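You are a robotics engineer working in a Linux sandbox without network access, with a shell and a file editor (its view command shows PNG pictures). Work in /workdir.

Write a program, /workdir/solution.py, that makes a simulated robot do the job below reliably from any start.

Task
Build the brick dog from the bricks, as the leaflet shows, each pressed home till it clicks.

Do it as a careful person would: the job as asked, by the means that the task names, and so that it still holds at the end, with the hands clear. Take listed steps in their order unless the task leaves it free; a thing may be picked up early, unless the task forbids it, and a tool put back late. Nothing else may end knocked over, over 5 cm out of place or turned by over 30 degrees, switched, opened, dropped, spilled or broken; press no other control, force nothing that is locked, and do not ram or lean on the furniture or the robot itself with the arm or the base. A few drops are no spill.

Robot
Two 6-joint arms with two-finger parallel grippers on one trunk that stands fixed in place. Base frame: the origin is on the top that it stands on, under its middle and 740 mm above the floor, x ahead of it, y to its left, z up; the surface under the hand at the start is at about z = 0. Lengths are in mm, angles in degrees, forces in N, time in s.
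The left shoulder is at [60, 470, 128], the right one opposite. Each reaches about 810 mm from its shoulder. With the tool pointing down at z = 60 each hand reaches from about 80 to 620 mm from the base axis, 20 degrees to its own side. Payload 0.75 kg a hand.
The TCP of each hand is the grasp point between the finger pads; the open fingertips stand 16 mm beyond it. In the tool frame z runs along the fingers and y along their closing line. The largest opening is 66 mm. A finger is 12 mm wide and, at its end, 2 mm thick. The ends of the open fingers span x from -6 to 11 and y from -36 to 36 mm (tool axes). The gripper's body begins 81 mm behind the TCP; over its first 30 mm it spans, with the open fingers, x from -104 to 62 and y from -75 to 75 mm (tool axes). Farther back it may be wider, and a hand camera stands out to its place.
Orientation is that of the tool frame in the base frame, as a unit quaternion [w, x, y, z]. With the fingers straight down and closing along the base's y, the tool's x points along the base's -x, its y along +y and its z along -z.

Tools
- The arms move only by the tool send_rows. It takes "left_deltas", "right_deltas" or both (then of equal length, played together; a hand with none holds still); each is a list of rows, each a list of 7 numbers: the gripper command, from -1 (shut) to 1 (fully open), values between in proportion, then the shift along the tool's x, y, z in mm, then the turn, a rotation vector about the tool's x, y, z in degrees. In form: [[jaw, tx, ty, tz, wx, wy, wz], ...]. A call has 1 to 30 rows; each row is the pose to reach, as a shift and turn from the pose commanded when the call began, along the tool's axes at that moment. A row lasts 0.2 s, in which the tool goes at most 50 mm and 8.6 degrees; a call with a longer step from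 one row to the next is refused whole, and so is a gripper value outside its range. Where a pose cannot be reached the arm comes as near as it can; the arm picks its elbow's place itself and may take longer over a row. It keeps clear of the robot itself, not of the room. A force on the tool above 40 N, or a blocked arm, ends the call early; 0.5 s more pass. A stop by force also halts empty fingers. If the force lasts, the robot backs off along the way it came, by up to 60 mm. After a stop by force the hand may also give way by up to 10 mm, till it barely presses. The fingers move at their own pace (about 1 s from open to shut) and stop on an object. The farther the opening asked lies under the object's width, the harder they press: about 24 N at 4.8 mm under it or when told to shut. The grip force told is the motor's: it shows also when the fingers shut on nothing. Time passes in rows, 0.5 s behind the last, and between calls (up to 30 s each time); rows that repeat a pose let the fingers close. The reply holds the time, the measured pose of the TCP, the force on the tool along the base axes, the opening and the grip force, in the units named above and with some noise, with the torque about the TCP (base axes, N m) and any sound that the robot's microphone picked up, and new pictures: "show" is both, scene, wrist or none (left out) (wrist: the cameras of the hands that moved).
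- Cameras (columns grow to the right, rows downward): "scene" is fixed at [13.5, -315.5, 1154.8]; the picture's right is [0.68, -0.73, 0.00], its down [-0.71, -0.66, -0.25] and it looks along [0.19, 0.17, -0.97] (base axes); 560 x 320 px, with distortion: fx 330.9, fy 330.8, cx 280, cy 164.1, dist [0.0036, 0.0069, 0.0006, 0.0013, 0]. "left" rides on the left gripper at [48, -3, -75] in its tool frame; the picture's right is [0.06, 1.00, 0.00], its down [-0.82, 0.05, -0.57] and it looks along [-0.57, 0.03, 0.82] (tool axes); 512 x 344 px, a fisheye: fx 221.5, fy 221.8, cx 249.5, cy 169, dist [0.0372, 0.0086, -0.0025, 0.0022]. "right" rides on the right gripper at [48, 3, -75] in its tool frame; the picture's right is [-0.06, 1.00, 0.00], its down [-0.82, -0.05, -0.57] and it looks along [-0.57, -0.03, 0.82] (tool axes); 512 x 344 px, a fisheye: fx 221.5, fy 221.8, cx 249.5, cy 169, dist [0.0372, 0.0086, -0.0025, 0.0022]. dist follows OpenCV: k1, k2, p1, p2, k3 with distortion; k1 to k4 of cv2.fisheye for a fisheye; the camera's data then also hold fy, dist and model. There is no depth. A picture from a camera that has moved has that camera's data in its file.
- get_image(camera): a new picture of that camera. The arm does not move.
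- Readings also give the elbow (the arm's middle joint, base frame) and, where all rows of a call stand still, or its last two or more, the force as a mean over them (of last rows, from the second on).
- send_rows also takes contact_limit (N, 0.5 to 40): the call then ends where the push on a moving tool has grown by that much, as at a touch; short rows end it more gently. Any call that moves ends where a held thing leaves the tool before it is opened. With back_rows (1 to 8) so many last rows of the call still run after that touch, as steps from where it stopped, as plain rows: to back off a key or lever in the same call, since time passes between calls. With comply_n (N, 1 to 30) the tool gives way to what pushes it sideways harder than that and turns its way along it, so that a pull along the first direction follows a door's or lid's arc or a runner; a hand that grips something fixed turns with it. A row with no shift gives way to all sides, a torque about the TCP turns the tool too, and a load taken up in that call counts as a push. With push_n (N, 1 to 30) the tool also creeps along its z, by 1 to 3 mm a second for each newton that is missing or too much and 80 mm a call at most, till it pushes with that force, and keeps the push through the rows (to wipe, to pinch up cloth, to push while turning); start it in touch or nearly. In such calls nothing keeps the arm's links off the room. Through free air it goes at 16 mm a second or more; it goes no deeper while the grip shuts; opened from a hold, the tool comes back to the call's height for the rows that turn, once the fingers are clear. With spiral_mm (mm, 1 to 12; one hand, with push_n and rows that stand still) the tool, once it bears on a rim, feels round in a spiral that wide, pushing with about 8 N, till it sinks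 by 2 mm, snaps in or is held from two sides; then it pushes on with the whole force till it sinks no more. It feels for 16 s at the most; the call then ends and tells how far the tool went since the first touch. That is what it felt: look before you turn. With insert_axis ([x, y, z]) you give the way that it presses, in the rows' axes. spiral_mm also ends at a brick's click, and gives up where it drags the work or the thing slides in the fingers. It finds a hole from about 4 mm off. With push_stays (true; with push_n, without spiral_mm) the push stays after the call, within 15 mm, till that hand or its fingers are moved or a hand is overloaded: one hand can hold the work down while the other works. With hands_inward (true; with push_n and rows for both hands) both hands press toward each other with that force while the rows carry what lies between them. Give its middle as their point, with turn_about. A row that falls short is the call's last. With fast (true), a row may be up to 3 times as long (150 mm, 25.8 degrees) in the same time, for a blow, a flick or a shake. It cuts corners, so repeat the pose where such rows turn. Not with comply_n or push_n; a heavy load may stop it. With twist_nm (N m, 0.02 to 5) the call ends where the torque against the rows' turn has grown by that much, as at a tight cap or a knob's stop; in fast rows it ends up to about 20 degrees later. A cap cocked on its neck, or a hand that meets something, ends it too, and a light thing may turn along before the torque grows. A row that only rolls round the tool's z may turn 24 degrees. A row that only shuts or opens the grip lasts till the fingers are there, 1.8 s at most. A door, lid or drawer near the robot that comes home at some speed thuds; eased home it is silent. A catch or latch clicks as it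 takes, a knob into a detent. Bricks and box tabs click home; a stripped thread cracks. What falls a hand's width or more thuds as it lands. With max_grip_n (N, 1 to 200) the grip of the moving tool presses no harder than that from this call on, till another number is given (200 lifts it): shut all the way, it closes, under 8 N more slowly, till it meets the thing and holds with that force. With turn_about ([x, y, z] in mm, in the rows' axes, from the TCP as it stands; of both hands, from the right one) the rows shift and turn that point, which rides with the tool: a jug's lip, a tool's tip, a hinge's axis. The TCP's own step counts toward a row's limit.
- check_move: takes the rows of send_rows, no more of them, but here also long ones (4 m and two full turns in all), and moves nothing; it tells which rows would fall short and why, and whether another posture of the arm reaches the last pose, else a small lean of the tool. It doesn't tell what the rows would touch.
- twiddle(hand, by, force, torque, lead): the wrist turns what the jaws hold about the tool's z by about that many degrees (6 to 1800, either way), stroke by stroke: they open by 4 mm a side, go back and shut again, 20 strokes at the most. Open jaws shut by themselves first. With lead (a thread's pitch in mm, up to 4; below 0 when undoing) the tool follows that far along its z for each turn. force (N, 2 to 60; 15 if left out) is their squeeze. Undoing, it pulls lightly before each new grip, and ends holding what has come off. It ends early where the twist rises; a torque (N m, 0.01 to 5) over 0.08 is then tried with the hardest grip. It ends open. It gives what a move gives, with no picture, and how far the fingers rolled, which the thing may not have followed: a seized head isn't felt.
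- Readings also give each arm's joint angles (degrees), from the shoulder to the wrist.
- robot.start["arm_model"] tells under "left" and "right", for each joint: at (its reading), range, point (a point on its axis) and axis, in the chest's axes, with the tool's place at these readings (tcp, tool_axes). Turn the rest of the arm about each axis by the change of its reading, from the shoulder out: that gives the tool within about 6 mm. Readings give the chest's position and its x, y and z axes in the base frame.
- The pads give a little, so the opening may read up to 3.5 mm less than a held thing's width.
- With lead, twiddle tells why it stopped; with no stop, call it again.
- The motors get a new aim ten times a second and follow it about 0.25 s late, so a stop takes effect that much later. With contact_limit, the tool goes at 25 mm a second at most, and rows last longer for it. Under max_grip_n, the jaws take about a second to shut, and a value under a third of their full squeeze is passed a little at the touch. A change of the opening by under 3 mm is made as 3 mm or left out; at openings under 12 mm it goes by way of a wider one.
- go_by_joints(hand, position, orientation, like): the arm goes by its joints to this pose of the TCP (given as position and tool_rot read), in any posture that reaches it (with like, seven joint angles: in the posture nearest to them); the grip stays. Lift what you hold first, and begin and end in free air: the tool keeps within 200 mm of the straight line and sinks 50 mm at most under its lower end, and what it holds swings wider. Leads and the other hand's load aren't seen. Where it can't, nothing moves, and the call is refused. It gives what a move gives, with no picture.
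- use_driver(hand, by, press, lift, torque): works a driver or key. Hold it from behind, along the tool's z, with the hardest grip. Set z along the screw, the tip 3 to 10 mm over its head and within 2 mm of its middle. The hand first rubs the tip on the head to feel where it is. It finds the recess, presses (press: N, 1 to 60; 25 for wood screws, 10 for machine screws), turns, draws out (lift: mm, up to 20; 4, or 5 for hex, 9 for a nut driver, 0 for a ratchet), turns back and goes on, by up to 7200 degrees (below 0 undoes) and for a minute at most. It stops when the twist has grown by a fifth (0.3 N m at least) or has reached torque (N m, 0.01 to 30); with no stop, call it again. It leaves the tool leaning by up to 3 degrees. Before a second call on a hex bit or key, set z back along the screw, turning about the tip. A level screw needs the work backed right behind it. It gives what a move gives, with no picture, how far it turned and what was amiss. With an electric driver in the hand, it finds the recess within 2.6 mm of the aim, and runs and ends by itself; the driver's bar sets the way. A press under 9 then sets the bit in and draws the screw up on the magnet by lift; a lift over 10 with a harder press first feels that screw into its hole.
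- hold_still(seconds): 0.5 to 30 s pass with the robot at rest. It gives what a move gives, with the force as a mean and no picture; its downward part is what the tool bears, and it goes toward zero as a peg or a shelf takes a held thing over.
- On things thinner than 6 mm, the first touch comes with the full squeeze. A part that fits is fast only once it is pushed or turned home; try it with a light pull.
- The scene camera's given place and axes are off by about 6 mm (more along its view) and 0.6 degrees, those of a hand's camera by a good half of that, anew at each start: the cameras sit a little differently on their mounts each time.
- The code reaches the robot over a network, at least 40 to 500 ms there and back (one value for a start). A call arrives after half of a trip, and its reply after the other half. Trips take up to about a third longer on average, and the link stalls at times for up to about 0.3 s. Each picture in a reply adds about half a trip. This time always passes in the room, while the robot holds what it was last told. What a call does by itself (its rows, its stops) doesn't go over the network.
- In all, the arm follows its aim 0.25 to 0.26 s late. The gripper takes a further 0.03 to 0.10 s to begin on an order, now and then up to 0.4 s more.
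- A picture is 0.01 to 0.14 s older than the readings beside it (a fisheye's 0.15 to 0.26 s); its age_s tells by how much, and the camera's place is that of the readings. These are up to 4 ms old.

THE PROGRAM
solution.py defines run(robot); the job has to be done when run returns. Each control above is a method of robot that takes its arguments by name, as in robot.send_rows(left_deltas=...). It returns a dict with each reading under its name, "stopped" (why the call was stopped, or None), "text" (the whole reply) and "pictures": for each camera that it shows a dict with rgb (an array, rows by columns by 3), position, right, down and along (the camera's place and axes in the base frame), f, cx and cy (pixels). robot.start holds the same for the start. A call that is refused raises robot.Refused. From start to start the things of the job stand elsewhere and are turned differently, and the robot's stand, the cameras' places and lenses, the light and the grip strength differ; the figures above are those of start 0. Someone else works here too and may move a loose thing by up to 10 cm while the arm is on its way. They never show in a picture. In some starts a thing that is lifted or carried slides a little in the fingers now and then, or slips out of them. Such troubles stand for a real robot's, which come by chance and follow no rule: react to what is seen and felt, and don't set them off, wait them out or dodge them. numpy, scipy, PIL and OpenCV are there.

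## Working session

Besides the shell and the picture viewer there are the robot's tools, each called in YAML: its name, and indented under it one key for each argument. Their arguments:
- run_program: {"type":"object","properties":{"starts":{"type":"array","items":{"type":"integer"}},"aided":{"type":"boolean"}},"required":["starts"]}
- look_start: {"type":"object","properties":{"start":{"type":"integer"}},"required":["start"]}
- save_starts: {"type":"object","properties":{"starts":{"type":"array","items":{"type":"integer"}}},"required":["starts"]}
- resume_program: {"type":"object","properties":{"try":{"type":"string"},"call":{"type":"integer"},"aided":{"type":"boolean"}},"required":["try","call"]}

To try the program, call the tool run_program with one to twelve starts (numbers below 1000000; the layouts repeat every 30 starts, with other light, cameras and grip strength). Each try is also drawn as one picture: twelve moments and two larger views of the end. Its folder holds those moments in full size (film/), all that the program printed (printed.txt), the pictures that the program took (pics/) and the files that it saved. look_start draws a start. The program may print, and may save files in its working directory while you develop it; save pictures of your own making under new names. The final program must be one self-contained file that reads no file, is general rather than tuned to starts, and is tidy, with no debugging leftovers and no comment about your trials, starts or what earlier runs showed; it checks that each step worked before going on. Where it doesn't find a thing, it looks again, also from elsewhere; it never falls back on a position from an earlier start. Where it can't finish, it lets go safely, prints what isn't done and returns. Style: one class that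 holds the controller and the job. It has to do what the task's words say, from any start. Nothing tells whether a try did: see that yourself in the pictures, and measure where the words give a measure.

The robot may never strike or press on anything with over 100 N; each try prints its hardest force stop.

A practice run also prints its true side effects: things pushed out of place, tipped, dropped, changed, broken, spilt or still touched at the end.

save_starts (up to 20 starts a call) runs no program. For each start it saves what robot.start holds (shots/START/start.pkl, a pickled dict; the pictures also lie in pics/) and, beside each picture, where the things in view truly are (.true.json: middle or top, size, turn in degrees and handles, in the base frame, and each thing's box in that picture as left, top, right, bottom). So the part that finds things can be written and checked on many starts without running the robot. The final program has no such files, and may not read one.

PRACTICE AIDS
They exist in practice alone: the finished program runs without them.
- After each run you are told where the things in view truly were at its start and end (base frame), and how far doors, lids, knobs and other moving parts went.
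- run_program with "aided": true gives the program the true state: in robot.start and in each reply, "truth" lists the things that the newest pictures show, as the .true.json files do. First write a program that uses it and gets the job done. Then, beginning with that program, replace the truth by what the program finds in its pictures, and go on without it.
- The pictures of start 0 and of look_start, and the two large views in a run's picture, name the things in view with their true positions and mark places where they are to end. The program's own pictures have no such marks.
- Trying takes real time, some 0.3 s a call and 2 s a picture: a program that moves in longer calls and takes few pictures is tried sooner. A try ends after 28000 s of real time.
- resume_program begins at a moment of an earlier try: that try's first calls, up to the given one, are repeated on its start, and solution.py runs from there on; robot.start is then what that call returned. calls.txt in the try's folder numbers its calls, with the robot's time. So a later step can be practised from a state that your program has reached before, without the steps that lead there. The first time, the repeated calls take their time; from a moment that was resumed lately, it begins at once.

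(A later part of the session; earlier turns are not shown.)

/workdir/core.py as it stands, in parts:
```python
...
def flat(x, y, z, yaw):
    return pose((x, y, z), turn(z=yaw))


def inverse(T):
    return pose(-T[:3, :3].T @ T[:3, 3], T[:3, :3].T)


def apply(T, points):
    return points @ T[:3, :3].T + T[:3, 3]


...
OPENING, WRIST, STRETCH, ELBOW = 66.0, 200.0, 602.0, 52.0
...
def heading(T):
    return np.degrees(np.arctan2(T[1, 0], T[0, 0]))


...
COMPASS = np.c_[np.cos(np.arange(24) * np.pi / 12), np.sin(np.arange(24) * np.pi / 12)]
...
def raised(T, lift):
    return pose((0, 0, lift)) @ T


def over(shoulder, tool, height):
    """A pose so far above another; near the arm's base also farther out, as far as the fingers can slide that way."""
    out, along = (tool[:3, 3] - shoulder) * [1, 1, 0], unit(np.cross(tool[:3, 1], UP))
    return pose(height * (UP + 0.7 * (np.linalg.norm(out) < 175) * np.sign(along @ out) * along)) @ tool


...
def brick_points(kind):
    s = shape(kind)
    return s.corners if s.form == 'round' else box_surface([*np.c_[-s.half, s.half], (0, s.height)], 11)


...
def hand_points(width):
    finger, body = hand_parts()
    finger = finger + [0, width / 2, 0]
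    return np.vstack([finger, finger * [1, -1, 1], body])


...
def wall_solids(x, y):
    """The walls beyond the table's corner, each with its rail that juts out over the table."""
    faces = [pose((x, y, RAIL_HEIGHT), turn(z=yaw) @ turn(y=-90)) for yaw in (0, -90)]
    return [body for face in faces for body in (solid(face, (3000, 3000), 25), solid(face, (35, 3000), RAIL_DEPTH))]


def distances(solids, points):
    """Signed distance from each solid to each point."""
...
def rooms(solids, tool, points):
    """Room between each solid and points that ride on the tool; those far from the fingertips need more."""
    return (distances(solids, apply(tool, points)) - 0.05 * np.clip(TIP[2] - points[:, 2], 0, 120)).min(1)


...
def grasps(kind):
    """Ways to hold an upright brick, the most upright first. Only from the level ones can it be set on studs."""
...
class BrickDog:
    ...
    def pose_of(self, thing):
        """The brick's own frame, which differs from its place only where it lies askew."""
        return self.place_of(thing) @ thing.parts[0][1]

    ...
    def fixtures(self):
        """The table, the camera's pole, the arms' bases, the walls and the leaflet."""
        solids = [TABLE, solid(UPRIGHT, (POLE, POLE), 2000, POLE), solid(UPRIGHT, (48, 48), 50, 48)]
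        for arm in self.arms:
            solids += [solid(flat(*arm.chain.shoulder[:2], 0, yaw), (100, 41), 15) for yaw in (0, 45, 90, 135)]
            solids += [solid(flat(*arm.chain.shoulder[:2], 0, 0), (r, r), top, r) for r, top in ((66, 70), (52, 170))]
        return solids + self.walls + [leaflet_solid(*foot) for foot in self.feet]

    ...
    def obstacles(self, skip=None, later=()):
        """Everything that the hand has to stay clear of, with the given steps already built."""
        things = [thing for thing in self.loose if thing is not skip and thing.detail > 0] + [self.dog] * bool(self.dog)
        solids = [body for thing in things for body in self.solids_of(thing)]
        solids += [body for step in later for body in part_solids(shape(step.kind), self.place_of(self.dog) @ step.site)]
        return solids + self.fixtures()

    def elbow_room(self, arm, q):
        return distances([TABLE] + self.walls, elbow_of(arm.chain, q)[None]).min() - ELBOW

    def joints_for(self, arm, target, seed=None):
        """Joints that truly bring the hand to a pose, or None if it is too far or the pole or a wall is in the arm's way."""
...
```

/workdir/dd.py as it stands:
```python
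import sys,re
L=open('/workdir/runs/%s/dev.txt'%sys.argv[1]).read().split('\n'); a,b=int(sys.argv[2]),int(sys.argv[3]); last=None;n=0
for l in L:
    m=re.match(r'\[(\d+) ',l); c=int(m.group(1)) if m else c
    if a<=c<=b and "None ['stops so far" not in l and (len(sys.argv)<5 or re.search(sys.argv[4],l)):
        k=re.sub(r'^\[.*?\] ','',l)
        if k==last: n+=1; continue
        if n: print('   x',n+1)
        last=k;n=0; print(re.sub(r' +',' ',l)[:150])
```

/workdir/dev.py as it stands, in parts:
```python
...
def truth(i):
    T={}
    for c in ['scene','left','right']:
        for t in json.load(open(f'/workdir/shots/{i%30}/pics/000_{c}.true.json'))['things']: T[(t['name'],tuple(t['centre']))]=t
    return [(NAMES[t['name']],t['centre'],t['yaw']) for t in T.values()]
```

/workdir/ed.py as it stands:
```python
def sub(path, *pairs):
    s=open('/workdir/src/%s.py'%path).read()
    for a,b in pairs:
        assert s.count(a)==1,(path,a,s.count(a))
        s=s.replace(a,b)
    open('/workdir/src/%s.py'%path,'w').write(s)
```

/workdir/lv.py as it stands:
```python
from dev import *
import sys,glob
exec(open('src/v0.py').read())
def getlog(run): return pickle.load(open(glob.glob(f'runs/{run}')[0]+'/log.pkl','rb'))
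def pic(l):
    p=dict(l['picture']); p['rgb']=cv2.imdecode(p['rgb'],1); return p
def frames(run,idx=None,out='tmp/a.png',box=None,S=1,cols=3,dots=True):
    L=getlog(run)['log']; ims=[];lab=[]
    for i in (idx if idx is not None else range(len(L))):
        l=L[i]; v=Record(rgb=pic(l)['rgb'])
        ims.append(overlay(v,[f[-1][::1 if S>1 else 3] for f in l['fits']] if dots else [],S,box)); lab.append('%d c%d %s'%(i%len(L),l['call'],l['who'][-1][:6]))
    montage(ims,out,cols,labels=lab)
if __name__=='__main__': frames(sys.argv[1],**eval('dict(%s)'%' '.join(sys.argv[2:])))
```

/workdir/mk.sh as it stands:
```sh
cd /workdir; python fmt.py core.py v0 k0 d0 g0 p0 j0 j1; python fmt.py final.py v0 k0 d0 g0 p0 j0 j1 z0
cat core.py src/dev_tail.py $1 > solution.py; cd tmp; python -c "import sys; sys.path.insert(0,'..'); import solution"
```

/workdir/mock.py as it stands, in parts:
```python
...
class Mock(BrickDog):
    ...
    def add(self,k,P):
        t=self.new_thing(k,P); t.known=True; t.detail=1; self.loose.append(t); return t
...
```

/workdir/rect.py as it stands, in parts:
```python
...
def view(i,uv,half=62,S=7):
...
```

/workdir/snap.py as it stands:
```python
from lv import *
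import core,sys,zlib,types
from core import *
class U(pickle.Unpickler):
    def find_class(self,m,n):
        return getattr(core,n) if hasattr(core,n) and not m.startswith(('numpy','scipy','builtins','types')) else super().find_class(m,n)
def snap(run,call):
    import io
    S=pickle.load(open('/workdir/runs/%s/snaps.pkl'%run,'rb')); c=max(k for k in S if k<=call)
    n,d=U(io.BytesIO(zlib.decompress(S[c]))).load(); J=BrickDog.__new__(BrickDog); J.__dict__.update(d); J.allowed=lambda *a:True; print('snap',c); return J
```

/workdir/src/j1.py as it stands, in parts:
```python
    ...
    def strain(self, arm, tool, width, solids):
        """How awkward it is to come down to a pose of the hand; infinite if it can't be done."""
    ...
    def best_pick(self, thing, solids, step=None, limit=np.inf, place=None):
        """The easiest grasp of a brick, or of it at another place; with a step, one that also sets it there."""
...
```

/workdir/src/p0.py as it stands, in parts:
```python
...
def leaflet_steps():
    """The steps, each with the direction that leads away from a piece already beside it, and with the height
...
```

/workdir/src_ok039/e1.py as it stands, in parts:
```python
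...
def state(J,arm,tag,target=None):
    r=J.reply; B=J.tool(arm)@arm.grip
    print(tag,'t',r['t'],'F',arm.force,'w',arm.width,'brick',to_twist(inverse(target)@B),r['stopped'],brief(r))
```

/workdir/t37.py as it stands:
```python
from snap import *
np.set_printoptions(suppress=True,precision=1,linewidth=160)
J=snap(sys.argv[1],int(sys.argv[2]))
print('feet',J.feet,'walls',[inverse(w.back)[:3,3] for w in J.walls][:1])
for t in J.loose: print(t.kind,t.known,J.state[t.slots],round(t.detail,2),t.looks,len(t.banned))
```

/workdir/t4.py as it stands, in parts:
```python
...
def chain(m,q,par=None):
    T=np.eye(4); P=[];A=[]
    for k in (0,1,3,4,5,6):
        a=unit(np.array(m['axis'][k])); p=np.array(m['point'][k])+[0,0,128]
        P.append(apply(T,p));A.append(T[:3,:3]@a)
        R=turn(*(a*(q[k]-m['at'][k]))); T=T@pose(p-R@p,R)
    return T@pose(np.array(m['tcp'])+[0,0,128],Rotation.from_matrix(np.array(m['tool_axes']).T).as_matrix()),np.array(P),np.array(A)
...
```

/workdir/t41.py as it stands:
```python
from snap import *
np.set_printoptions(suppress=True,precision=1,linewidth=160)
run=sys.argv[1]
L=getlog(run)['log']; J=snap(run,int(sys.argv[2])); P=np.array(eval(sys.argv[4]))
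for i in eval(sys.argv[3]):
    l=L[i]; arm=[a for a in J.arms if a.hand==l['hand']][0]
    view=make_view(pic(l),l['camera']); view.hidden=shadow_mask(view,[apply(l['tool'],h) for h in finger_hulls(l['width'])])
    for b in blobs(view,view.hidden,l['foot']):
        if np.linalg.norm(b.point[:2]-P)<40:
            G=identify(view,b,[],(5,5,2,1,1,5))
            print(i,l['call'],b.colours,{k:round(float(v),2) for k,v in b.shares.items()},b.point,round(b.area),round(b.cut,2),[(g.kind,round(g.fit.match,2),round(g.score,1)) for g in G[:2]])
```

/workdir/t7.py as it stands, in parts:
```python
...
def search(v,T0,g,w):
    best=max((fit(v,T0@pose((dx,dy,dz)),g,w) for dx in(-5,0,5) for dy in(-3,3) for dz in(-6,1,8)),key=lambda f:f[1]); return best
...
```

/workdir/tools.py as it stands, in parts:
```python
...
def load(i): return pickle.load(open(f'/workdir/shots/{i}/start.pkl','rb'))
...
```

```bash
cd /workdir && export OMP_NUM_THREADS=1 OPENBLAS_NUM_THREADS=1 && cat ed.py && python - <<'E'
from ed import sub
sub('d0',("""    \"\"\"Where standing sheets meet the table, as x and the span of y. A shorter edge just before a foot is a brick's.\"\"\"
""","""    \"\"\"Where standing sheets meet the table, as x and the span of y. A shorter edge just before a foot is a brick's.
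    Each point of the foot has a doubt, which grows as it is seen more from the side.\"\"\"
"""),
("""            points = np.vstack([points, rim[(sample""","""            rim[:, 2] = 0.05 * np.abs(rim[:, 1] - view.camera[1, 3])
            points = np.vstack([points, rim[(sample"""),
("""        yield np.median(run[:, 0]), run[0, 1], run[-1, 1]
""","""        x, y, doubt = run.T
        yield np.median(x), (y + doubt).min(), (y - doubt).max()
"""),
("""            moments, spans = cv2.moments(cv2.convexHull(contour)), contour[:, 0] @ COMPASS.T
            touching, inside = (blocked | beside)[v, u], cv2.drawContours(np.zeros_like(hidden), [contour], 0, 1, cv2.FILLED) > 0
""","""            hull, spans, touching = cv2.convexHull(contour), contour[:, 0] @ COMPASS.T, (blocked | beside)[v, u]
            moments, inside = cv2.moments(hull), cv2.fillConvexPoly(np.zeros_like(hidden), hull, 1) > (hidden | sheet)
"""))
E
sh mk.sh; python t41.py 041_start71 362 "[113,122]" "(605,-304)"; python t37.py 041_start70 700 | head -30; python dd.py 041_start70 600 800 "SETB|STRAY|reply|plan|DONE|look at" | cut -c1-260 | head -40
```

```text
def sub(path, *pairs):
    s=open('/workdir/src/%s.py'%path).read()
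    for a,b in pairs:
        assert s.count(a)==1,(path,a,s.count(a))
        s=s.replace(a,b)
    open('/workdir/src/%s.py'%path,'w').write(s)
snap 362
113 347 ('white', 'black') {'white': 0.15, 'black': 0.16} [ 602.4 -302.    10. ] 2152 0.0 []
113 347 ('blue',) {'blue': 0.94} [ 602.2 -306.3   10. ] 1368 0.0 [('blue plate', 0.51, np.float64(4.7))]
122 366 ('white', 'black') {'white': 0.13, 'black': 0.22} [ 605.1 -303.3   10. ] 2214 0.0 []
122 366 ('blue',) {'blue': 0.88} [ 606.2 -305.3   10. ] 1385 0.0 [('blue plate', 0.52, np.float64(4.9))]
snap 687
feet [(np.float64(544.137330700325), np.float64(-322.1551342605932), np.float64(141.0001375444824))] walls [array([ 755., -735.,  182.])]
orange 2x2 True [445.    0.7  30.1] 0.87 0 0
black slope True [133.3 143.2  48.8] 0.99 0 0
orange 2x4 True [192.9 -79.6 -69.5] 1.19 0 0
white 1x2 False [ 466.7 -463.4    0. ] 0.93 0 0
white 2x4 True [ 191.3 -553.3  -59.2] 1.09 14 0
white 1x2 False [276.2 445.9   0. ] 0.72 0 0
white 1x2 False [349.4 445.9   0. ] 0.68 0 0
black slope True [ 408.4  217.7 -171. ] 1.12 0 0
white 1x2 True [390.2 320.3  -8.2] 0.73 0 0
orange 2x2 False [-67.5 385.7   0. ] 0.0 0 0
white 1x2 False [512.  434.4   0. ] 0.57 0 0
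white 1x2 False [426.3 433.4   0. ] 0.66 0 0
white 1x2 False [514.5 532.3   0. ] 0.51 0 0
white 1x2 False [435.  517.9   0. ] 0.57 0 0
white 1x2 False [270.6 548.3   0. ] 0.62 0 0
white 1x2 False [372.3 660.2   0. ] 0.51 0 0
white 1x2 False [344.8 549.2   0. ] 0.62 0 0
white 1x2 False [408.6 565.    0. ] 0.0 0 0
white 1x2 False [371.5 -57.5   0. ] 0.0 0 0
white 1x2 False [541.8 400.5   0. ] 0.0 0 0
white 1x2 False [ 127.7 -587.3    0. ] 1.01 0 0
white 1x2 False [ -56.7 -556.7    0. ] 0.0 0 0
[600 1193] plan white 2x4 [ 192.08 -553.56 -59.25] right cost 18.7/15.4 (0, 24, -8, 10) 
[605 1214] reply ["right hand out of reach, approached as far as the arm can: row 6 (row 6: the arm would meet the robot's body; short by 10.0 mm and 
[605 1214] SETBACK a move was stopped
[611 1217] look at [ 191.3 -553.28] 140
[616 1231] SETBACK there is no way to grasp the white 2x4
[631 1231] look at [ 191.3 -553.28] 140
[635 1253] SETBACK there is no way to grasp the white 2x4
[650 1253] look at [ 191.3 -553.28] 140
[652 1263] SETBACK there is no way to grasp the white 2x4
[667 1263] look at [ 191.3 -553.28] 140
[669 1273] SETBACK there is no way to grasp the white 2x4
[684 1273] look at [ 191.3 -553.28] 140
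[687 1287] SETBACK there is no way to grasp the white 2x4
[700 1287] plan white 2x4 [ 191.3 -553.28 -59.17] right cost 18.7/15.4 (0, 24, -8, 10) 
[705 1306] reply ["right hand out of reach, approached as far as the arm can: row 6 (row 6: the arm would meet the robot's body; short by 9.0 mm and 1
[705 1306] SETBACK a move was stopped
[711 1308] look at [ 191.09 -552.99] 140
[715 1318] SETBACK there is no way to grasp the white 2x4
[730 1318] look at [ 191.09 -552.99] 140
[732 1330] SETBACK there is no way to grasp the white 2x4
[745 1330] plan white 2x4 [ 191.09 -552.99 -59.12] right cost 18.7/15.4 (0, 24, -8, 10) 
[750 1351] reply ["right hand out of reach, approached as far as the arm can: row 6 (row 6: the arm would meet the robot's body; short by 9.0 mm and 1
[750 1351] SETBACK a move was stopped
[756 1354] look at [ 190.86 -553.15] 140
[761 1368] SETBACK there is no way to grasp the white 2x4
[776 1368] look at [ 190.86 -553.15] 140
[778 1380] SETBACK there is no way to grasp the white 2x4
[792 1380] look at [ 190.65 -553.16] 140
[796 1404] SETBACK there is no way to grasp the white 2x4
```

```bash
cd /workdir && export OMP_NUM_THREADS=1 OPENBLAS_NUM_THREADS=1 && python dd.py 041_start70 585 612 | cut -c1-420; sed -n '586,612p' runs/041_start70/calls.txt | cut -c1-200; cat > t42.py <<'E'
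from snap import *
np.set_printoptions(suppress=True,precision=1,linewidth=160)
J=snap('041_start70',600)
t=[t for t in J.loose if t.kind=='white 2x4'][0]; print(J.state[t.slots],t.banned); arm=J.arms[1]
print(arm.chain.shoulder,arm.chain.limits)
S=J.obstacles(t); P=J.pose_of(t)
for w in grasps(t.kind):
    if w.key[3]: continue
    T=P@w.tool
    walls=J.walls; J.walls=[]; q=J.joints_for(arm,T); J.walls=walls
    r=rooms(S,raised(T,2),hand_points(w.span+8)); k=r.argmin()
    hi=rooms(S,over(arm.chain.shoulder,T,80),hand_points(OPENING))
    print(w.key,'q',q,'elbow',q is not None and round(J.elbow_room(arm,q)),'room',round(r.min(),1),inverse(S[k].back)[:3,3],'hi',round(hi.min()),'strain',round(J.strain(arm,T,w.span,S),1),'BANNED' if (arm.hand,w.key) in t.banned else '')
E
python t42.py | cut -c1-200 | head -90
```

```text
[585 1182] look at [ 192.08 -553.56] 140
[587 1193] SETBACK there is no way to grasp the white 2x4
[600 1193] plan white 2x4 [ 192.08 -553.56 -59.25] right cost 18.7/15.4 (0, 24, -8, 10) 
[605 1214] reply ["right hand out of reach, approached as far as the arm can: row 6 (row 6: the arm would meet the robot's body; short by 10.0 mm and 
[605 1214] SETBACK a move was stopped
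[611 1217] look at [ 191.3 -553.28] 140
586 1187.8 s check_move
587 1192.6 s send_rows
588 1193.8 s check_move
589 1194.1 s check_move
590 1194.3 s check_move
591 1194.6 s check_move
592 1195.0 s check_move
593 1195.5 s check_move
594 1195.8 s check_move
595 1196.1 s check_move
596 1196.5 s check_move
597 1196.7 s check_move
598 1196.9 s check_move
599 1197.1 s check_move
600 1197.5 s check_move
601 1203.9 s send_rows
602 1207.2 s send_rows
603 1209.0 s send_rows
604 1212.3 s send_rows
605 1214.3 s send_rows
606 1217.0 s send_rows
607 1218.3 s check_move
608 1218.6 s check_move
609 1219.0 s check_move
610 1219.3 s check_move
611 1219.6 s check_move
612 1220.1 s check_move
snap 587
[ 192.1 -553.6  -59.3] set()
[  60.4 -469.9  128.1] [[-175.  175.]
 [-104.   70.]
 [   2.  178.]
 [-175.  175.]
 [-105.  126.]
 [-175.  175.]]
(0, 0, 0, 0) q [-30.8 -23.2 156.5  -2.8  47.5  30.4] elbow 221 room -10.9 [ 755. -735.  182.] hi -34 strain inf 
(180, 0, 0, 0) q [ -28.8  -24.9  157.6   -3.1   47.7 -147.4] elbow 223 room -11.8 [  60.4 -469.9    0. ] hi -8 strain inf 
(0, 0, -8, 0) q [-24.8 -29.5 160.8  -9.3  42.9  41. ] elbow 228 room 4.3 [ 755. -735.  182.] hi -20 strain 3.1 
(0, 0, 8, 0) q [-35.  -16.9 152.    1.2  53.   23.6] elbow 205 room -26.4 [ 755. -735.  182.] hi -36 strain inf 
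(180, 0, -8, 0) q [ -33.6  -18.6  153.2    1.1   53.2 -154.9] elbow 210 room -3.3 [  60.4 -469.9    0. ] hi -19 strain inf 
(180, 0, 8, 0) q [ -22.2  -31.   161.9  -10.1   43.2 -135.9] elbow 227 room -15.6 [  60.4 -469.9    0. ] hi 4 strain inf 
(0, 0, -16, 0) q [-16.3 -35.  165.  -19.7  39.9  57. ] elbow 223 room 6.0 [  60.4 -469.9    0. ] hi -8 strain 5.0 
(0, 0, 16, 0) q [-38.1 -10.4 147.6   3.6  58.7  19. ] elbow 185 room -14.9 [ 755. -735.  182.] hi -53 strain inf 
(180, 0, -16, 0) q [ -37.   -12.2  148.8    3.7   59.  -159.9] elbow 191 room 4.4 [ 755. -735.  182.] hi -30 strain 0.9 
(180, 0, 16, 0) q [ -12.7  -36.   166.1  -21.1   40.5 -118.5] elbow 216 room -15.5 [  60.4 -469.9    0. ] hi 5 strain inf 
(0, 0, -24, 0) q [ -4.2 -38.8 168.9 -33.9  40.2  79.4] elbow 198 room -12.2 [  60.4 -469.9    0. ] hi 2 strain inf 
(0, 0, 24, 0) q [-40.4  -3.8 143.2   5.2  64.5  15.9] elbow 163 room -23.5 [ 755. -735.  182.] hi -67 strain inf 
(180, 0, -24, 0) q [ -39.5   -5.7  144.4    5.3   64.8 -163.3] elbow 169 room -18.8 [ 755. -735.  182.] hi -37 strain inf 
(180, 0, 24, 0) q [  0.5 -39.  169.9 -35.5  41.4 -94.8] elbow 187 room -21.1 [  60.4 -469.9    0. ] hi -6 strain inf 
(0, 24, 0, 0) q [-30.1 -23.1 156.3  -2.8  47.5   7.1] elbow 220 room 9.9 [0. 0. 0.] hi -17 strain 1.2 
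(0, -24, 0, 0) q [-31.2 -23.6 156.7  -2.7  47.5  53.9] elbow 222 room -16.0 [ 755. -735.  182.] hi -34 strain inf 
(180, 24, 0, 0) q [ -29.5  -25.1  157.8   -3.    47.8 -172.1] elbow 224 room -23.1 [  60.4 -469.9    0. ] hi -7 strain inf 
(180, -24, 0, 0) q [ -28.4  -24.6  157.4   -3.2   47.7 -122.9] elbow 222 room 9.9 [0. 0. 0.] hi -10 strain 1.8 
(0, 0, -32, 0) q [ 13.9 -39.6 172.5 -47.5  46.4 106.7] elbow 153 room -26.2 [  60.4 -469.9    0. ] hi 19 strain inf 
(0, 0, 32, 0) q [-42.3   3.  138.5   6.1  70.4  13.5] elbow 138 room -36.3 [ 755. -735.  182.] hi -81 strain inf 
(180, 0, -32, 0) q [ -41.6    1.2  139.6    6.3   70.7 -165.8] elbow 145 room -39.5 [ 755. -735.  182.] hi -65 strain inf 
(180, 0, 32, 0) q [ 19.4 -38.1 173.2 -48.3  47.9 -67. ] elbow 142 room -28.5 [  60.4 -469.9    0. ] hi -15 strain inf 
(0, 24, -8, 0) q [-29.2 -30.4 161.3  -3.9  41.9   8.8] elbow 237 room 9.5 [0. 0. 0.] hi -8 strain 3.1 
(0, 24, 8, 0) q [-30.8 -16.1 151.4  -2.3  53.5   6.1] elbow 202 room 1.5 [ 755. -735.  182.] hi -26 strain 3.2 
(0, -24, -8, 0) q [-21.7 -27.5 159.6 -12.7  45.   70.4] elbow 220 room 1.5 [ 755. -735.  182.] hi -21 strain 5.3 
(0, -24, 8, 0) q [-38.7 -18.5 153.4   4.4  51.8  41.7] elbow 212 room -26.4 [ 755. -735.  182.] hi -51 strain inf 
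(180, 24, -8, 0) q None elbow False room -7.4 [  60.4 -469.9    0. ] hi -15 strain inf 
(180, 24, 8, 0) q [ -28.3  -32.5  162.8   -4.3   42.2 -170. ] elbow 241 room -40.8 [  60.4 -469.9    0. ] hi 1 strain inf 
(180, -24, -8, 0) q [ -36.4  -19.9  154.2    4.2   52.  -135.9] elbow 216 room 9.5 [0. 0. 0.] hi -25 strain 1.1 
(180, -24, 8, 0) q [ -18.3  -28.   160.2  -13.5   45.3 -105.7] elbow 216 room 3.4 [  60.4 -469.9    0. ] hi 3 strain 3.8 
(0, 24, -16, 0) q [-27.8 -38.  166.4  -5.8  36.6  11.6] elbow 252 room 6.9 [  60.4 -469.9    0. ] hi 2 strain 5.8 
(0, 24, 16, 0) q [-31.2  -9.4 146.5  -1.9  59.5   5.4] elbow 183 room -5.2 [ 755. -735.  182.] hi -35 strain inf 
(0, -24, -16, 0) q [-10.2 -29.4 162.1 -24.8  45.   90.4] elbow 205 room -3.3 [  60.4 -469.9    0. ] hi -8 strain inf 
(0, -24, 16, 0) q [-44.5 -12.8 150.    9.   56.8  33. ] elbow 194 room -15.7 [ 755. -735.  182.] hi -71 strain inf 
(180, 24, -16, 0) q None elbow False room 9.3 [0. 0. 0.] hi -22 strain inf 
(180, 24, 16, 0) q [ -26.4  -40.2  167.8   -6.7   37.  -166.4] elbow 254 room -55.3 [  60.4 -469.9    0. ] hi 5 strain inf 
(180, -24, -16, 0) q [ -42.7  -14.4  150.8    9.1   57.  -145.2] elbow 199 room 7.4 [ 755. -735.  182.] hi -39 strain 0.7 
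(180, -24, 16, 0) q [ -6.4 -29.1 162.5 -25.6  45.4 -85.2] elbow 199 room -6.7 [  60.4 -469.9    0. ] hi 15 strain inf 
(0, 24, -24, 0) q [-25.3 -46.1 171.4  -9.8  31.9  17.1] elbow 263 room -8.9 [  60.4 -469.9    0. ] hi 12 strain inf 
(0, 24, 24, 0) q [-31.6  -2.7 141.9  -1.7  65.5   5. ] elbow 165 room -3.9 [ 755. -735.  182.] hi -40 strain inf 
(0, -24, -24, 0) q [  2.5 -28.5 164.  -36.3  47.9 111.3] elbow 184 room -10.9 [  60.4 -469.9    0. ] hi 1 strain inf 
(0, -24, 24, 0) q [-48.9  -6.6 146.5  12.   62.   26.8] elbow 170 room -32.5 [ 755. -735.  182.] hi -88 strain inf 
(180, 24, -24, 0) q None elbow False room -0.8 [ 755. -735.  182.] hi -32 strain inf 
(180, 24, 24, 0) q [ -23.1  -48.5  172.9  -11.6   32.7 -159.4] elbow 259 room -55.2 [  60.4 -469.9    0. ] hi -10 strain inf 
(180, -24, -24, 0) q [ -47.5   -8.3  147.3   12.2   62.3 -151.8] elbow 177 room -19.5 [ 755. -735.  182.] hi -48 strain inf 
(180, -24, 24, 0) q [  6.2 -27.2 164.2 -36.7  48.3 -64.4] elbow 179 room -12.9 [  60.4 -469.9    0. ] hi 27 strain inf 
(0, 0, -40, 0) q [ 34.6 -33.7 175.  -54.9  55.2 133.1] elbow 122 room -27.6 [  60.4 -469.9    0. ] hi 20 strain inf 
(0, 0, 40, 0) q [-43.7   9.7 133.9   6.7  76.4  11.9] elbow 113 room -45.4 [ 755. -735.  182.] hi -94 strain inf 
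(180, 0, -40, 0) q [ -43.1    7.9  135.     6.9   76.7 -167.6] elbow 120 room -41.5 [ 755. -735.  182.] hi -90 strain inf 
(180, 0, 40, 0) q [ 39.6 -30.  175.3 -54.6  55.5 -40.7] elbow 125 room -31.2 [  60.4 -469.9    0. ] hi -16 strain inf 
(0, 24, -32, 0) q None elbow False room -28.2 [  60.4 -469.9    0. ] hi 21 strain inf 
(0, 24, 32, 0) q [-32.1   4.1 136.9  -1.7  71.7   4.5] elbow 145 room -21.6 [ 755. -735.  182.] hi -39 strain inf 
(0, -24, -32, 0) q [ 16.2 -24.5 165.3 -44.3  53.1 131.1] elbow 168 room -16.0 [  60.4 -469.9    0. ] hi 17 strain inf 
(0, -24, 32, 0) q [-52.3   0.2 142.4  14.   67.5  22.3] elbow 140 room -48.1 [ 755. -735.  182.] hi -104 strain inf 
(180, 24, -32, 0) q None elbow False room -18.6 [ 755. -735.  182.] hi -38 strain inf 
(180, 24, 32, 0) q None elbow False room -55.8 [  60.4 -469.9    0. ] hi -23 strain inf 
(180, -24, -32, 0) q [ -51.2   -1.6  143.3   14.2   67.8 -156.7] elbow 148 room -39.5 [ 755. -735.  182.] hi -79 strain inf 
(180, -24, 32, 0) q [ 19.5 -22.4 165.3 -44.2  53.1 -45.1] elbow 168 room -16.1 [  60.4 -469.9    0. ] hi 12 strain inf 
(0, 0, -48, 0) q None elbow False room -38.1 [  60.4 -469.9    0. ] hi -3 strain inf 
(0, 0, 48, 0) q [-44.8  16.2 129.4   7.2  82.4  10.7] elbow 89 room -66.4 [ 755. -735.  182.] hi -115 strain inf 
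(180, 0, -48, 0) q [ -44.3   14.4  130.5    7.4   82.7 -168.9] elbow 96 room -62.9 [ 755. -735.  182.] hi -111 strain inf 
(180, 0, 48, 0) q None elbow False room -41.7 [  60.4 -469.9    0. ] hi -16 strain inf 
(0, 24, -40, 0) q None elbow False room -46.3 [  60.4 -469.9    0. ] hi 26 strain inf 
(0, 24, 40, 0) q [-32.5  10.8 132.1  -1.7  77.8   4.2] elbow 127 room -38.7 [ 755. -735.  182.] hi -40 strain inf 
(0, -24, -40, 0) q [ 28.3 -17.4 165.7 -48.4  58.3 147.5] elbow 173 room -18.4 [  60.4 -469.9    0. ] hi 4 strain inf 
(0, -24, 40, 0) q [-54.9   6.9 138.3  15.3  73.   19. ] elbow 110 room -59.9 [ 755. -735.  182.] hi -116 strain inf 
(180, 24, -40, 0) q None elbow False room -34.8 [ 755. -735.  182.] hi -36 strain inf 
(180, 24, 40, 0) q None elbow False room -63.5 [  60.4 -469.9    0. ] hi -43 strain inf 
(180, -24, -40, 0) q [ -54.     5.1  139.2   15.6   73.4 -160.2] elbow 119 room -51.7 [ 755. -735.  182.] hi -107 strain inf 
(180, -24, 40, 0) q [ 30.8 -14.6 165.4 -48.1  57.8 -29.2] elbow 179 room -22.3 [  60.4 -469.9    0. ] hi 0 strain inf 
(0, 24, -48, 0) q None elbow False room -48.2 [  60.4 -469.9    0. ] hi 3 strain inf 
(0, 24, 48, 0) q [-32.8  17.2 127.5  -1.8  84.    3.9] elbow 109 room -38.0 [ 755. -735.  182.] hi -49 strain inf 
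(0, -24, -48, 0) q [ 38.   -8.1 165.  -49.7  62.6 160.6] elbow 199 room -29.2 [  60.4 -469.9    0. ] hi -5 strain inf 
(0, -24, 48, 0) q [-56.8  13.5 134.3  16.3  78.6  16.5] elbow 81 room -80.1 [ 755. -735.  182.] hi -136 strain inf 
(180, 24, -48, 0) q None elbow False room -33.6 [ 755. -735.  182.] hi -46 strain inf 
(180, 24, 48, 0) q None elbow False room -65.6 [  60.4 -469.9    0. ] hi -53 strain inf 
(180, -24, -48, 0) q [ -56.1   11.7  135.2   16.5   79.  -162.8] elbow 89 room -76.1 [ 755. -735.  182.] hi -132 strain inf 
(180, -24, 48, 0) q [ 39.8  -5.  164.5 -49.4  61.7 -16.7] elbow 209 room -30.1 [  60.4 -469.9    0. ] hi -8 strain inf 
```

```bash
cd /workdir && export OMP_NUM_THREADS=1 OPENBLAS_NUM_THREADS=1 && cat > t43.py <<'E'
from snap import *
import glob,io
from dev import truth
W={}
for r in sorted(glob.glob('runs/03[7-9]_*')+glob.glob('runs/04*_*')):
    r=r.split('/')[1]
    try:
        S=pickle.load(open('/workdir/runs/%s/snaps.pkl'%r,'rb')); n,d=U(io.BytesIO(zlib.decompress(S[min(S)]))).load()
        i=int(r.split('start')[1]); W.setdefault(i%30,[]).append((i,inverse(d['walls'][0].back)[:2,3].round().tolist(),np.round(d['feet'][0]).tolist()))
    except Exception as e: pass
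for i in range(30):
    T=truth(i); c=np.array([t[1][:2] for t in T])
    print(i,'x',c[:,0].min(),c[:,0].max(),'y',c[:,1].min(),c[:,1].max(),W.get(i))
E
python t43.py | cut -c1-220
```

```text
0 x 100.0 423.0 y -637.0 270.0 [(60, [700.0, -790.0], [487.0, -383.0, 77.0])]
1 x 99.0 492.0 y -469.0 328.0 [(1, [745.0, -685.0], [529.0, -265.0, 22.0]), (31, [740.0, -690.0], [529.0, -291.0, 169.0])]
2 x 63.0 547.0 y -436.0 370.0 [(62, [755.0, -695.0], [534.0, -300.0, 138.0])]
3 x -12.0 413.0 y -610.0 173.0 [(3, [705.0, -835.0], [491.0, -424.0, 28.0])]
4 x 116.0 461.0 y -511.0 345.0 [(64, [755.0, -735.0], [544.0, -335.0, 124.0])]
5 x 82.0 536.0 y -553.0 257.0 [(5, [755.0, -735.0], [540.0, -300.0, 131.0])]
6 x 157.0 568.0 y -517.0 345.0 [(6, [760.0, -740.0], [546.0, -278.0, 49.0]), (66, [755.0, -740.0], [548.0, -323.0, 108.0])]
7 x 143.0 542.0 y -559.0 191.0 [(67, [760.0, -805.0], [547.0, -376.0, 60.0])]
8 x 13.0 461.0 y -488.0 432.0 [(68, [710.0, -645.0], [493.0, -252.0, 213.0])]
9 x 145.0 481.0 y -520.0 174.0 [(9, [755.0, -795.0], [541.0, -390.0, 70.0])]
10 x 188.0 481.0 y -550.0 320.0 [(70, [755.0, -735.0], [544.0, -322.0, 141.0])]
11 x 141.0 610.0 y -504.0 285.0 [(71, [745.0, -690.0], [533.0, -279.0, 186.0])]
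12 x 53.0 466.0 y -475.0 222.0 [(42, [700.0, -740.0], [486.0, -268.0, 182.0])]
13 x 157.0 419.0 y -571.0 231.0 [(73, [755.0, -795.0], [537.0, -279.0, 30.0]), (13, [750.0, -790.0], [538.0, -409.0, 33.0])]
14 x 87.0 509.0 y -354.0 383.0 [(14, [700.0, -630.0], [490.0, -210.0, 18.0]), (74, [700.0, -630.0], [491.0, -223.0, 239.0])]
15 x 68.0 501.0 y -344.0 364.0 [(45, [755.0, -690.0], [541.0, -267.0, 50.0])]
16 x 151.0 474.0 y -595.0 265.0 [(46, [755.0, -785.0], [520.0, -339.0, 103.0])]
17 x 60.0 451.0 y -615.0 268.0 [(77, [755.0, -790.0], [526.0, -400.0, 61.0])]
18 x 96.0 486.0 y -360.0 320.0 [(48, [755.0, -685.0], [541.0, -267.0, 44.0])]
19 x 113.0 502.0 y -513.0 196.0 [(49, [740.0, -835.0], [534.0, -420.0, 22.0]), (79, [745.0, -830.0], [534.0, -425.0, 26.0])]
20 x 166.0 559.0 y -598.0 188.0 [(50, [760.0, -890.0], [480.0, -333.0, -193.0]), (80, [760.0, -890.0], [540.0, -473.0, -42.0])]
21 x 46.0 453.0 y -424.0 389.0 [(51, [750.0, -690.0], [531.0, -277.0, 27.0])]
22 x 96.0 498.0 y -417.0 321.0 [(52, [760.0, -685.0], [548.0, -277.0, 167.0])]
23 x 191.0 428.0 y -530.0 297.0 [(23, [750.0, -735.0], [528.0, -255.0, 25.0]), (53, [755.0, -735.0], [529.0, -322.0, 116.0]), (83, [750.0, -735.0], [529.0, -328.0, 126.0])]
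24 x 109.0 440.0 y -340.0 243.0 [(54, [700.0, -640.0], [477.0, -244.0, 207.0])]
25 x 39.0 524.0 y -301.0 421.0 [(55, [705.0, -645.0], [481.0, -174.0, 6.0])]
26 x 72.0 459.0 y -445.0 277.0 [(56, [750.0, -740.0], [534.0, -335.0, 122.0])]
27 x 153.0 458.0 y -527.0 284.0 [(57, [760.0, -790.0], [544.0, -382.0, 74.0])]
28 x 82.0 528.0 y -673.0 136.0 [(88, [755.0, -885.0], [535.0, -464.0, -8.0])]
29 x 89.0 441.0 y -527.0 238.0 [(59, [745.0, -780.0], [538.0, -380.0, 90.0])]
```

```bash
cd /workdir && export OMP_NUM_THREADS=1 OPENBLAS_NUM_THREADS=1 && cat > rooms.py <<'E'
WALLS={0:(700,-790),1:(742,-688),2:(755,-695),3:(705,-835),4:(755,-735),5:(755,-735),6:(757,-740),7:(760,-805),8:(710,-645),9:(755,-795),10:(755,-735),11:(745,-690),12:(700,-740),13:(752,-792),14:(700,-630),15:(755,-690),16:(755,-785),17:(755,-790),18:(755,-685),19:(742,-832),20:(760,-890),21:(750,-690),22:(760,-685),23:(752,-735),24:(700,-640),25:(705,-645),26:(750,-740),27:(760,-790),28:(755,-885),29:(745,-780)}
FEET={0:(487,-153),1:(529,-55),2:(534,-75),3:(491,-198),4:(544,-105),5:(540,-88),6:(548,-107),7:(547,-158),8:(493,-15),9:(541,-160),10:(544,-92),11:(533,-38),12:(486,-50),13:(538,-180),14:(491,8),15:(541,-55),16:(520,-118),17:(526,-170),18:(541,-55),19:(534,-199),20:(540,-257),21:(531,-62),22:(548,-55),23:(529,-102),24:(477,-18),25:(481,20),26:(534,-106),27:(544,-154),28:(535,-236),29:(538,-145)}
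E
cat > mc.py <<'E'
from mock import *
from rooms import *
POOL=np.array([(c[0]-WALLS[i][0],c[1]-WALLS[i][1]) for i in range(30) for k,c,y in truth(i) if k!='base'])
NEED=[s.kind for s in leaflet_steps()]
def one(i):
    J=Mock(i,0); rng=np.random.default_rng(i); J.walls=wall_solids(*WALLS[i]); x,y=FEET[i]; J.feet=[(x,y-213,y+213)]
    J.loose=[]; J.dog=None; sp=J.spare; J.spare=lambda a,q:sp(a,q)-2; out=[]; n=0
    while n<int(sys.argv[1]):
        p=POOL[rng.integers(len(POOL))]+WALLS[i]+rng.normal(0,12,2); k=NEED[rng.integers(18)]; P=flat(*p,0,rng.uniform(0,360))
        d=min(np.linalg.norm(p-a.chain.shoulder[:2]) for a in J.arms)
        if not 121<d<630 or p[0]<-15 or distances(J.fixtures()[1:],apply(P,brick_points(k))).min()<14: continue
        n+=1
        if 220<d<520 and p[0]>150 and p[0]<x-100 and p[1]>WALLS[i][1]+250: continue
        J.loose=[]; t=J.add(k,P)
        if not J.best_pick(t,J.obstacles(t)): out.append((i,k,*np.round([*p,heading(P),d,p[1]-WALLS[i][1],p[0]-x,abs(p[1]-y)-213]).astype(int).tolist()))
    return out
if __name__=='__main__':
    A=sum(Pool(2).map(one,range(30)),[]); pickle.dump(A,open('tmp/mc.pkl','wb'))
    print('layout kind x y yaw shoulder wall foot end'); print(len(A),'of',30*int(sys.argv[1]))
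    for a in A: print(a)
E
time python mc.py 100 | head -80
```

```text
layout kind x y yaw shoulder wall foot end
4 of 3000
(4, 'orange slope', 181, -397, 117, 141, 338, -363, 79)
(11, 'black slope', 64, 335, -176, 135, 1025, -469, 160)
(17, 'orange 2x4', 152, -568, -135, 134, 222, -374, 185)
(23, 'orange 2x4', 161, -574, 53, 145, 161, -368, 259)
real	0m36.338s
user	1m10.330s
sys	0m0.672s
```

```bash
cd /workdir && export OMP_NUM_THREADS=1 OPENBLAS_NUM_THREADS=1 && sed -i 's/sp(a,q)-2/sp(a,q)-6/' mc.py && time python mc.py 300 | head -70
```

```text
layout kind x y yaw shoulder wall foot end
14 of 9000
(3, 'black slope', 120, -600, -66, 143, 235, -371, 189)
(4, 'orange slope', 181, -397, 117, 141, 338, -363, 79)
(8, 'white 2x4', 129, 348, -150, 141, 993, -364, 150)
(11, 'black slope', 64, 335, -176, 135, 1025, -469, 160)
(12, 'black slope', 146, -347, -35, 150, 393, -340, 84)
(15, 'black slope', 202, -509, 118, 147, 181, -339, 241)
(15, 'black slope', 173, 389, -117, 139, 1079, -368, 231)
(16, 'black slope', 196, -466, 115, 136, 319, -324, 135)
(17, 'orange 2x4', 152, -568, -135, 134, 222, -374, 185)
(17, 'black slope', 162, -370, -42, 143, 420, -364, -13)
(21, 'orange 2x4', 203, -459, 83, 143, 231, -328, 184)
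(23, 'orange 2x4', 161, -574, 53, 145, 161, -368, 259)
(26, 'black slope', 89, -326, 168, 147, 414, -445, 7)
(28, 'black slope', 627, -495, 140, 568, 390, 92, 46)
real	1m30.529s
user	2m51.041s
sys	0m0.655s
```

```bash
cd /workdir && grep -H -A4 -E "plan .*\([0-9]+, -?24, " runs/*/dev.txt | cut -c1-210 | grep -v 041_start70 | head -60; grep -h "plan " runs/03[5-9]*/dev.txt runs/04*/dev.txt | python3 -c "
import sys,re,math
for l in sys.stdin:
    m=re.search(r'plan (.*?) \[\s*(\S+)\s+(\S+)\s+(\S+)\s*\] (\w+)',l)
    if not m: continue
    x,y=float(m[2]),float(m[3]); r=math.hypot(x-60,y-(470 if m[5]=='left' else -470))
    if r<175: print(round(r),l.strip()[:120])
" | sort -n | head -30
```

```text
runs/027_start10/dev.txt:[80 143] plan white 2x4 [ 188.23 -553.89  -59.56] right cost 19.8/15.0 (0, 24, 0, 10) 
runs/027_start10/dev.txt-[87 165]   grip 0.69 334 [ -1.2   -0.06   3.13  -0.58 -26.54  -1.48]
runs/027_start10/dev.txt-[89 178]   grip 0.67 327 [-0.68 -0.    0.05 -0.08 -2.52  0.27]
runs/027_start10/dev.txt-[100 208]   lying aside 1.19 above 4.33 [ 0.99  0.49  4.33  0.12  0.01 -0.26] F 3.6 n 8 m 0.66 0.68
runs/027_start10/dev.txt-[104 211]   press 7/0.3 16/0.3 20/0.4 0/0.4
--
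runs/027_start7/dev.txt:[364 845] plan blue plate [ 207.68 -563.14  -39.06] right cost 8.5/7.0 (180, -24, 0, 0) 
runs/027_start7/dev.txt-[381 892]   lying aside 1.09 above 3.55 [-0.65 -0.86  3.55 -0.12  0.04 -0.02] F 5.9 n 3 m 0.59 0.55
runs/027_start7/dev.txt-[388 899]   press 12/0.0 14/-0.0 20/0.3 22/0.3 28/0.4 29/0.5 1/0.9
runs/027_start7/dev.txt-[389 899]   lying aside 1.15 above 3.26 [-0.71 -0.9   3.26  0.23  0.41 -0.03] F 0.9 n 3 m 0.61 0.56
runs/027_start7/dev.txt-[394 913]   lying aside 0.48 above 2.65 [-0.47  0.05  2.65  0.02  0.13 -0.04] F 1.6 n 3 m 0.60 0.57
--
runs/029_start17/dev.txt:[531 936] plan orange slope [129.15  -1.78   0.25] left cost 30.6/26.1 (180, 24, -40, -10) 
runs/029_start17/dev.txt-[541 970] SETBACK the fingers missed the orange slope
runs/029_start17/dev.txt:[550 972] plan orange slope [128.    -1.41   0.18] right cost 31.8/26.1 (180, 24, -40, -10) 
runs/029_start17/dev.txt-[560 1006] SETBACK the fingers missed the orange slope
runs/029_start17/dev.txt:[569 1008] plan orange slope [127.7   -1.81   0.4 ] left cost 34.8/31.0 (180, 24, -48, -10) 
runs/029_start17/dev.txt-[579 1043] SETBACK the fingers missed the orange slope
runs/029_start17/dev.txt-[588 1045] look at [127.73  -0.  ] 140
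runs/029_start17/dev.txt-[592 1064] SETBACK there is no way to grasp the orange slope
runs/029_start17/dev.txt-[600 1064] plan orange slope [127.74   0.56   2.33] right cost 0.1/0.0 (0, 0, 0, 0) 
runs/029_start17/dev.txt:[610 1073] plan orange slope [127.71   0.8    2.63] left cost 26.5/22.1 (0, 24, 32, 10) 
runs/029_start17/dev.txt:[622 1092] plan orange slope [127.62   0.69   2.55] left cost 30.1/26.1 (180, 24, -40, -10) 
runs/029_start17/dev.txt-[630 1118] SETBACK the fingers missed the orange slope
runs/029_start17/dev.txt-[639 1120] plan orange slope [127.02   0.67   3.13] right cost 0.5/0.4 (0, 0, 8, 0) 
runs/029_start17/dev.txt-[652 1138] look at [127.82   1.18] 140
runs/029_start17/dev.txt-[656 1156] SETBACK there is no way to grasp the orange slope
--
runs/029_start17/dev.txt:[673 1165] plan orange slope [127.89   1.28   4.75] left cost 35.6/31.0 (180, 24, -48, -10) 
runs/029_start17/dev.txt-[681 1192] SETBACK the fingers missed the orange slope
runs/029_start17/dev.txt:[690 1194] plan orange slope [127.74   1.59   6.75] left cost 30.5/26.1 (180, 24, -40, -10) 
runs/029_start17/dev.txt-[697 1216] SETBACK the fingers missed the orange slope
runs/029_start17/dev.txt-[706 1218] look at [128.01   1.21] 140
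runs/029_start17/dev.txt-[708 1233] SETBACK there is no way to grasp the orange slope
runs/029_start17/dev.txt-[716 1233] plan orange slope [128.48   0.46   8.6 ] right cost 0.0/0.0 (0, 0, 0, 0) 
runs/029_start17/dev.txt:[728 1249] plan orange slope [128.41   0.73   9.31] left cost 23.2/19.0 (0, 24, 24, 10) 
runs/029_start17/dev.txt-[737 1280]   grip 0.57 186 [-2.22  0.25 -0.92 -0.92  0.18 -0.6 ]
runs/029_start17/dev.txt-[737 1280] put down orange slope 
runs/029_start17/dev.txt-[738 1283]   grip 0.62 185 [-0.2   0.31  0.09 -1.26 -0.6  -0.36]
runs/029_start17/dev.txt-[742 1295]   settle False 3 [ 0.04  0.9  -1.62  0.25 -0.15  0.02]
--
runs/029_start4/dev.txt:[781 1000] plan orange 2x4 [284.32 343.5    5.41] left cost 19.7/14.1 (0, -24, -32, 0) 
runs/029_start4/dev.txt-[789 1025]   grip 0.54 345 [-3.37 -0.19  1.7   0.88  0.11  2.18]
runs/029_start4/dev.txt-[789 1025] put down orange 2x4 
runs/029_start4/dev.txt-[794 1039]   at [149.25  14.24  61.33]
runs/029_start4/dev.txt-[810 1039] plan orange 2x4 [149.85  -0.12 -90.16] right cost 0.0/0.0 (180, 0, 0, 0) 
--
runs/037_start14/dev.txt:[572 1657] plan orange slope [ 83.22 342.38  34.87] left cost 14.1/14.1 (180, 24, 32, 0) 
runs/037_start14/dev.txt-[573 1667]   reply ['hardest press of base, trunk or arm so far: 118 N']
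runs/037_start14/dev.txt-[574 1670]   reply ['hardest press of base, trunk or arm so far: 118 N']
runs/037_start14/dev.txt-[575 1671]   reply ['hardest press of base, trunk or arm so far: 118 N']
runs/037_start14/dev.txt-[576 1675]   reply ['hardest press of base, trunk or arm so far: 118 N']
--
runs/038_start73/dev.txt:[492 1087] plan orange 2x2 [ 160.86 -576.62   25.28] right cost 8.7/7.0 (270, 24, 0, 0) 
runs/038_start73/dev.txt-[513 1158]   lying aside 0.67 above 4.18 [-0.34  0.54  4.18  0.03  0.23 -0.16] F -2.8 n 8 m 0.60 0.56
runs/038_start73/dev.txt-[517 1162]   press 3/1.5 13/2.0 12/5.1 click 1/5.0
runs/038_start73/dev.txt-[519 1165] DONE 15 orange 2x2 pushes 0 pops 0 asks 62
runs/038_start73/dev.txt-[519 1165] plan black slope [186.67  86.14 126.62] right cost 0.5/0.4 (0, 0, -8, 0) 
--
runs/039_start46/dev.txt:[624 1559] plan black slope [ 534.43  151.03 -143.44] left cost 11.8/11.0 (180, 24, 24, 0) 
116 [456 910] plan black round [ 171.7  -500.96   -9.1 ] right cost 4.6/4.0 (0, 0, 24, 0)
125 [356 473] plan orange 2x2 [ 115.75 -357.96   41.64] right cost 9.1/8.8 (0, 24, 16, 0)
130 [397 657] plan orange slope [ 83.69 342.24  33.87] left cost 18.1/18.1 (180, 24, 40, 0)
130 [572 1657] plan orange slope [ 83.22 342.38  34.87] left cost 14.1/14.1 (180, 24, 32, 0)
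135 [466 883] plan blue plate [ 178.89 -533.78   79.65] right cost 3.4/2.8 (270, 0, 16, 0)
135 [556 1400] plan orange 2x2 [ 195.29 -466.69  -19.04] right cost 4.0/4.0 (0, 0, 24, 0)
137 [104 230] plan red round [ 165.84 -382.67    1.95] right cost 2.0/0.9 (45, 0, 8, 0)
144 [438 986] plan orange 2x2 [  88.93 -329.27   18.22] right cost 1.9/1.8 (90, 0, 16, 0)
147 [492 1087] plan orange 2x2 [ 160.86 -576.62   25.28] right cost 8.7/7.0 (270, 24, 0, 0)
147 [691 1524] plan orange 2x2 [ 162.79 -574.55   26.26] right cost 8.7/7.0 (270, 24, 0, 0)
150 [422 998] plan white 1x2 [ 93.43 323.89   3.36] left cost 1.8/1.4 (270, 0, 8, 0)
150 [497 847] plan blue plate [ -11.82 -338.72   75.67] right cost 3.3/1.8 (180, 0, -16, 0)
151 [251 492] plan orange 2x2 [ 155.23 -353.41   25.49] right cost 0.9/0.4 (0, 0, 8, 0)
151 [628 1374] plan white 2x4 [ 190.63 -393.99  -33.75] right cost 7.1/7.1 (0, 0, 32, 0)
154 [208 257] plan red round [ 213.04 -454.53  -17.71] right cost 1.0/0.4 (0, 0, 8, 0)
154 [340 717] plan orange slope [104.24 322.78 137.22] left cost 0.7/0.4 (180, 0, 8, 0)
154 [95 163] plan white 2x4 [  78.54 -622.63  -11.21] right cost 6.0/5.8 (0, 0, 16, -5)
155 [700 1287] plan white 2x4 [ 191.3  -553.28  -59.17] right cost 18.7/15.4 (0, 24, -8, 10)
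155 [745 1330] plan white 2x4 [ 191.09 -552.99  -59.12] right cost 18.7/15.4 (0, 24, -8, 10)
155 [841 1430] plan white 2x4 [ 190.65 -553.16  -58.9 ] right cost 18.8/15.4 (0, 24, -8, 10)
155 [884 1472] plan white 2x4 [ 190.46 -553.21  -58.98] right cost 18.8/15.4 (0, 24, -8, 10)
156 [600 1193] plan white 2x4 [ 192.08 -553.56  -59.25] right cost 18.7/15.4 (0, 24, -8, 10)
160 [129 184] plan white 2x4 [ 209.87 -526.83   47.42] right cost 4.0/4.0 (0, 0, 24, 0)
161 [208 512] plan orange 2x3 [213.14 420.26  86.88] left cost 1.9/1.4 (270, 0, 8, 0)
161 [92 165] plan white 2x4 [ 210.33 -526.98   47.46] right cost 3.9/1.8 (0, 0, -16, 0)
164 [342 805] plan blue plate [ 208.65 -400.33   78.9 ] right cost 2.0/1.4 (270, 0, 8, 0)
164 [353 732] plan white 2x4 [ 224.06 -472.28   -3.48] right cost 0.5/0.4 (0, 0, 8, 0)
165 [505 1106] plan orange 2x2 [ 212.09 -406.38  -28.68] right cost 3.7/1.8 (90, 0, 16, 0)
167 [499 990] plan orange 2x2 [ 221.46 -428.57  -37.76] right cost 0.6/0.4 (90, 0, 8, 0)
167 [967 1972] plan black round [ 114.39 -312.51    1.09] right cost 0.9/0.4 (90, 0, 8, 0)
```

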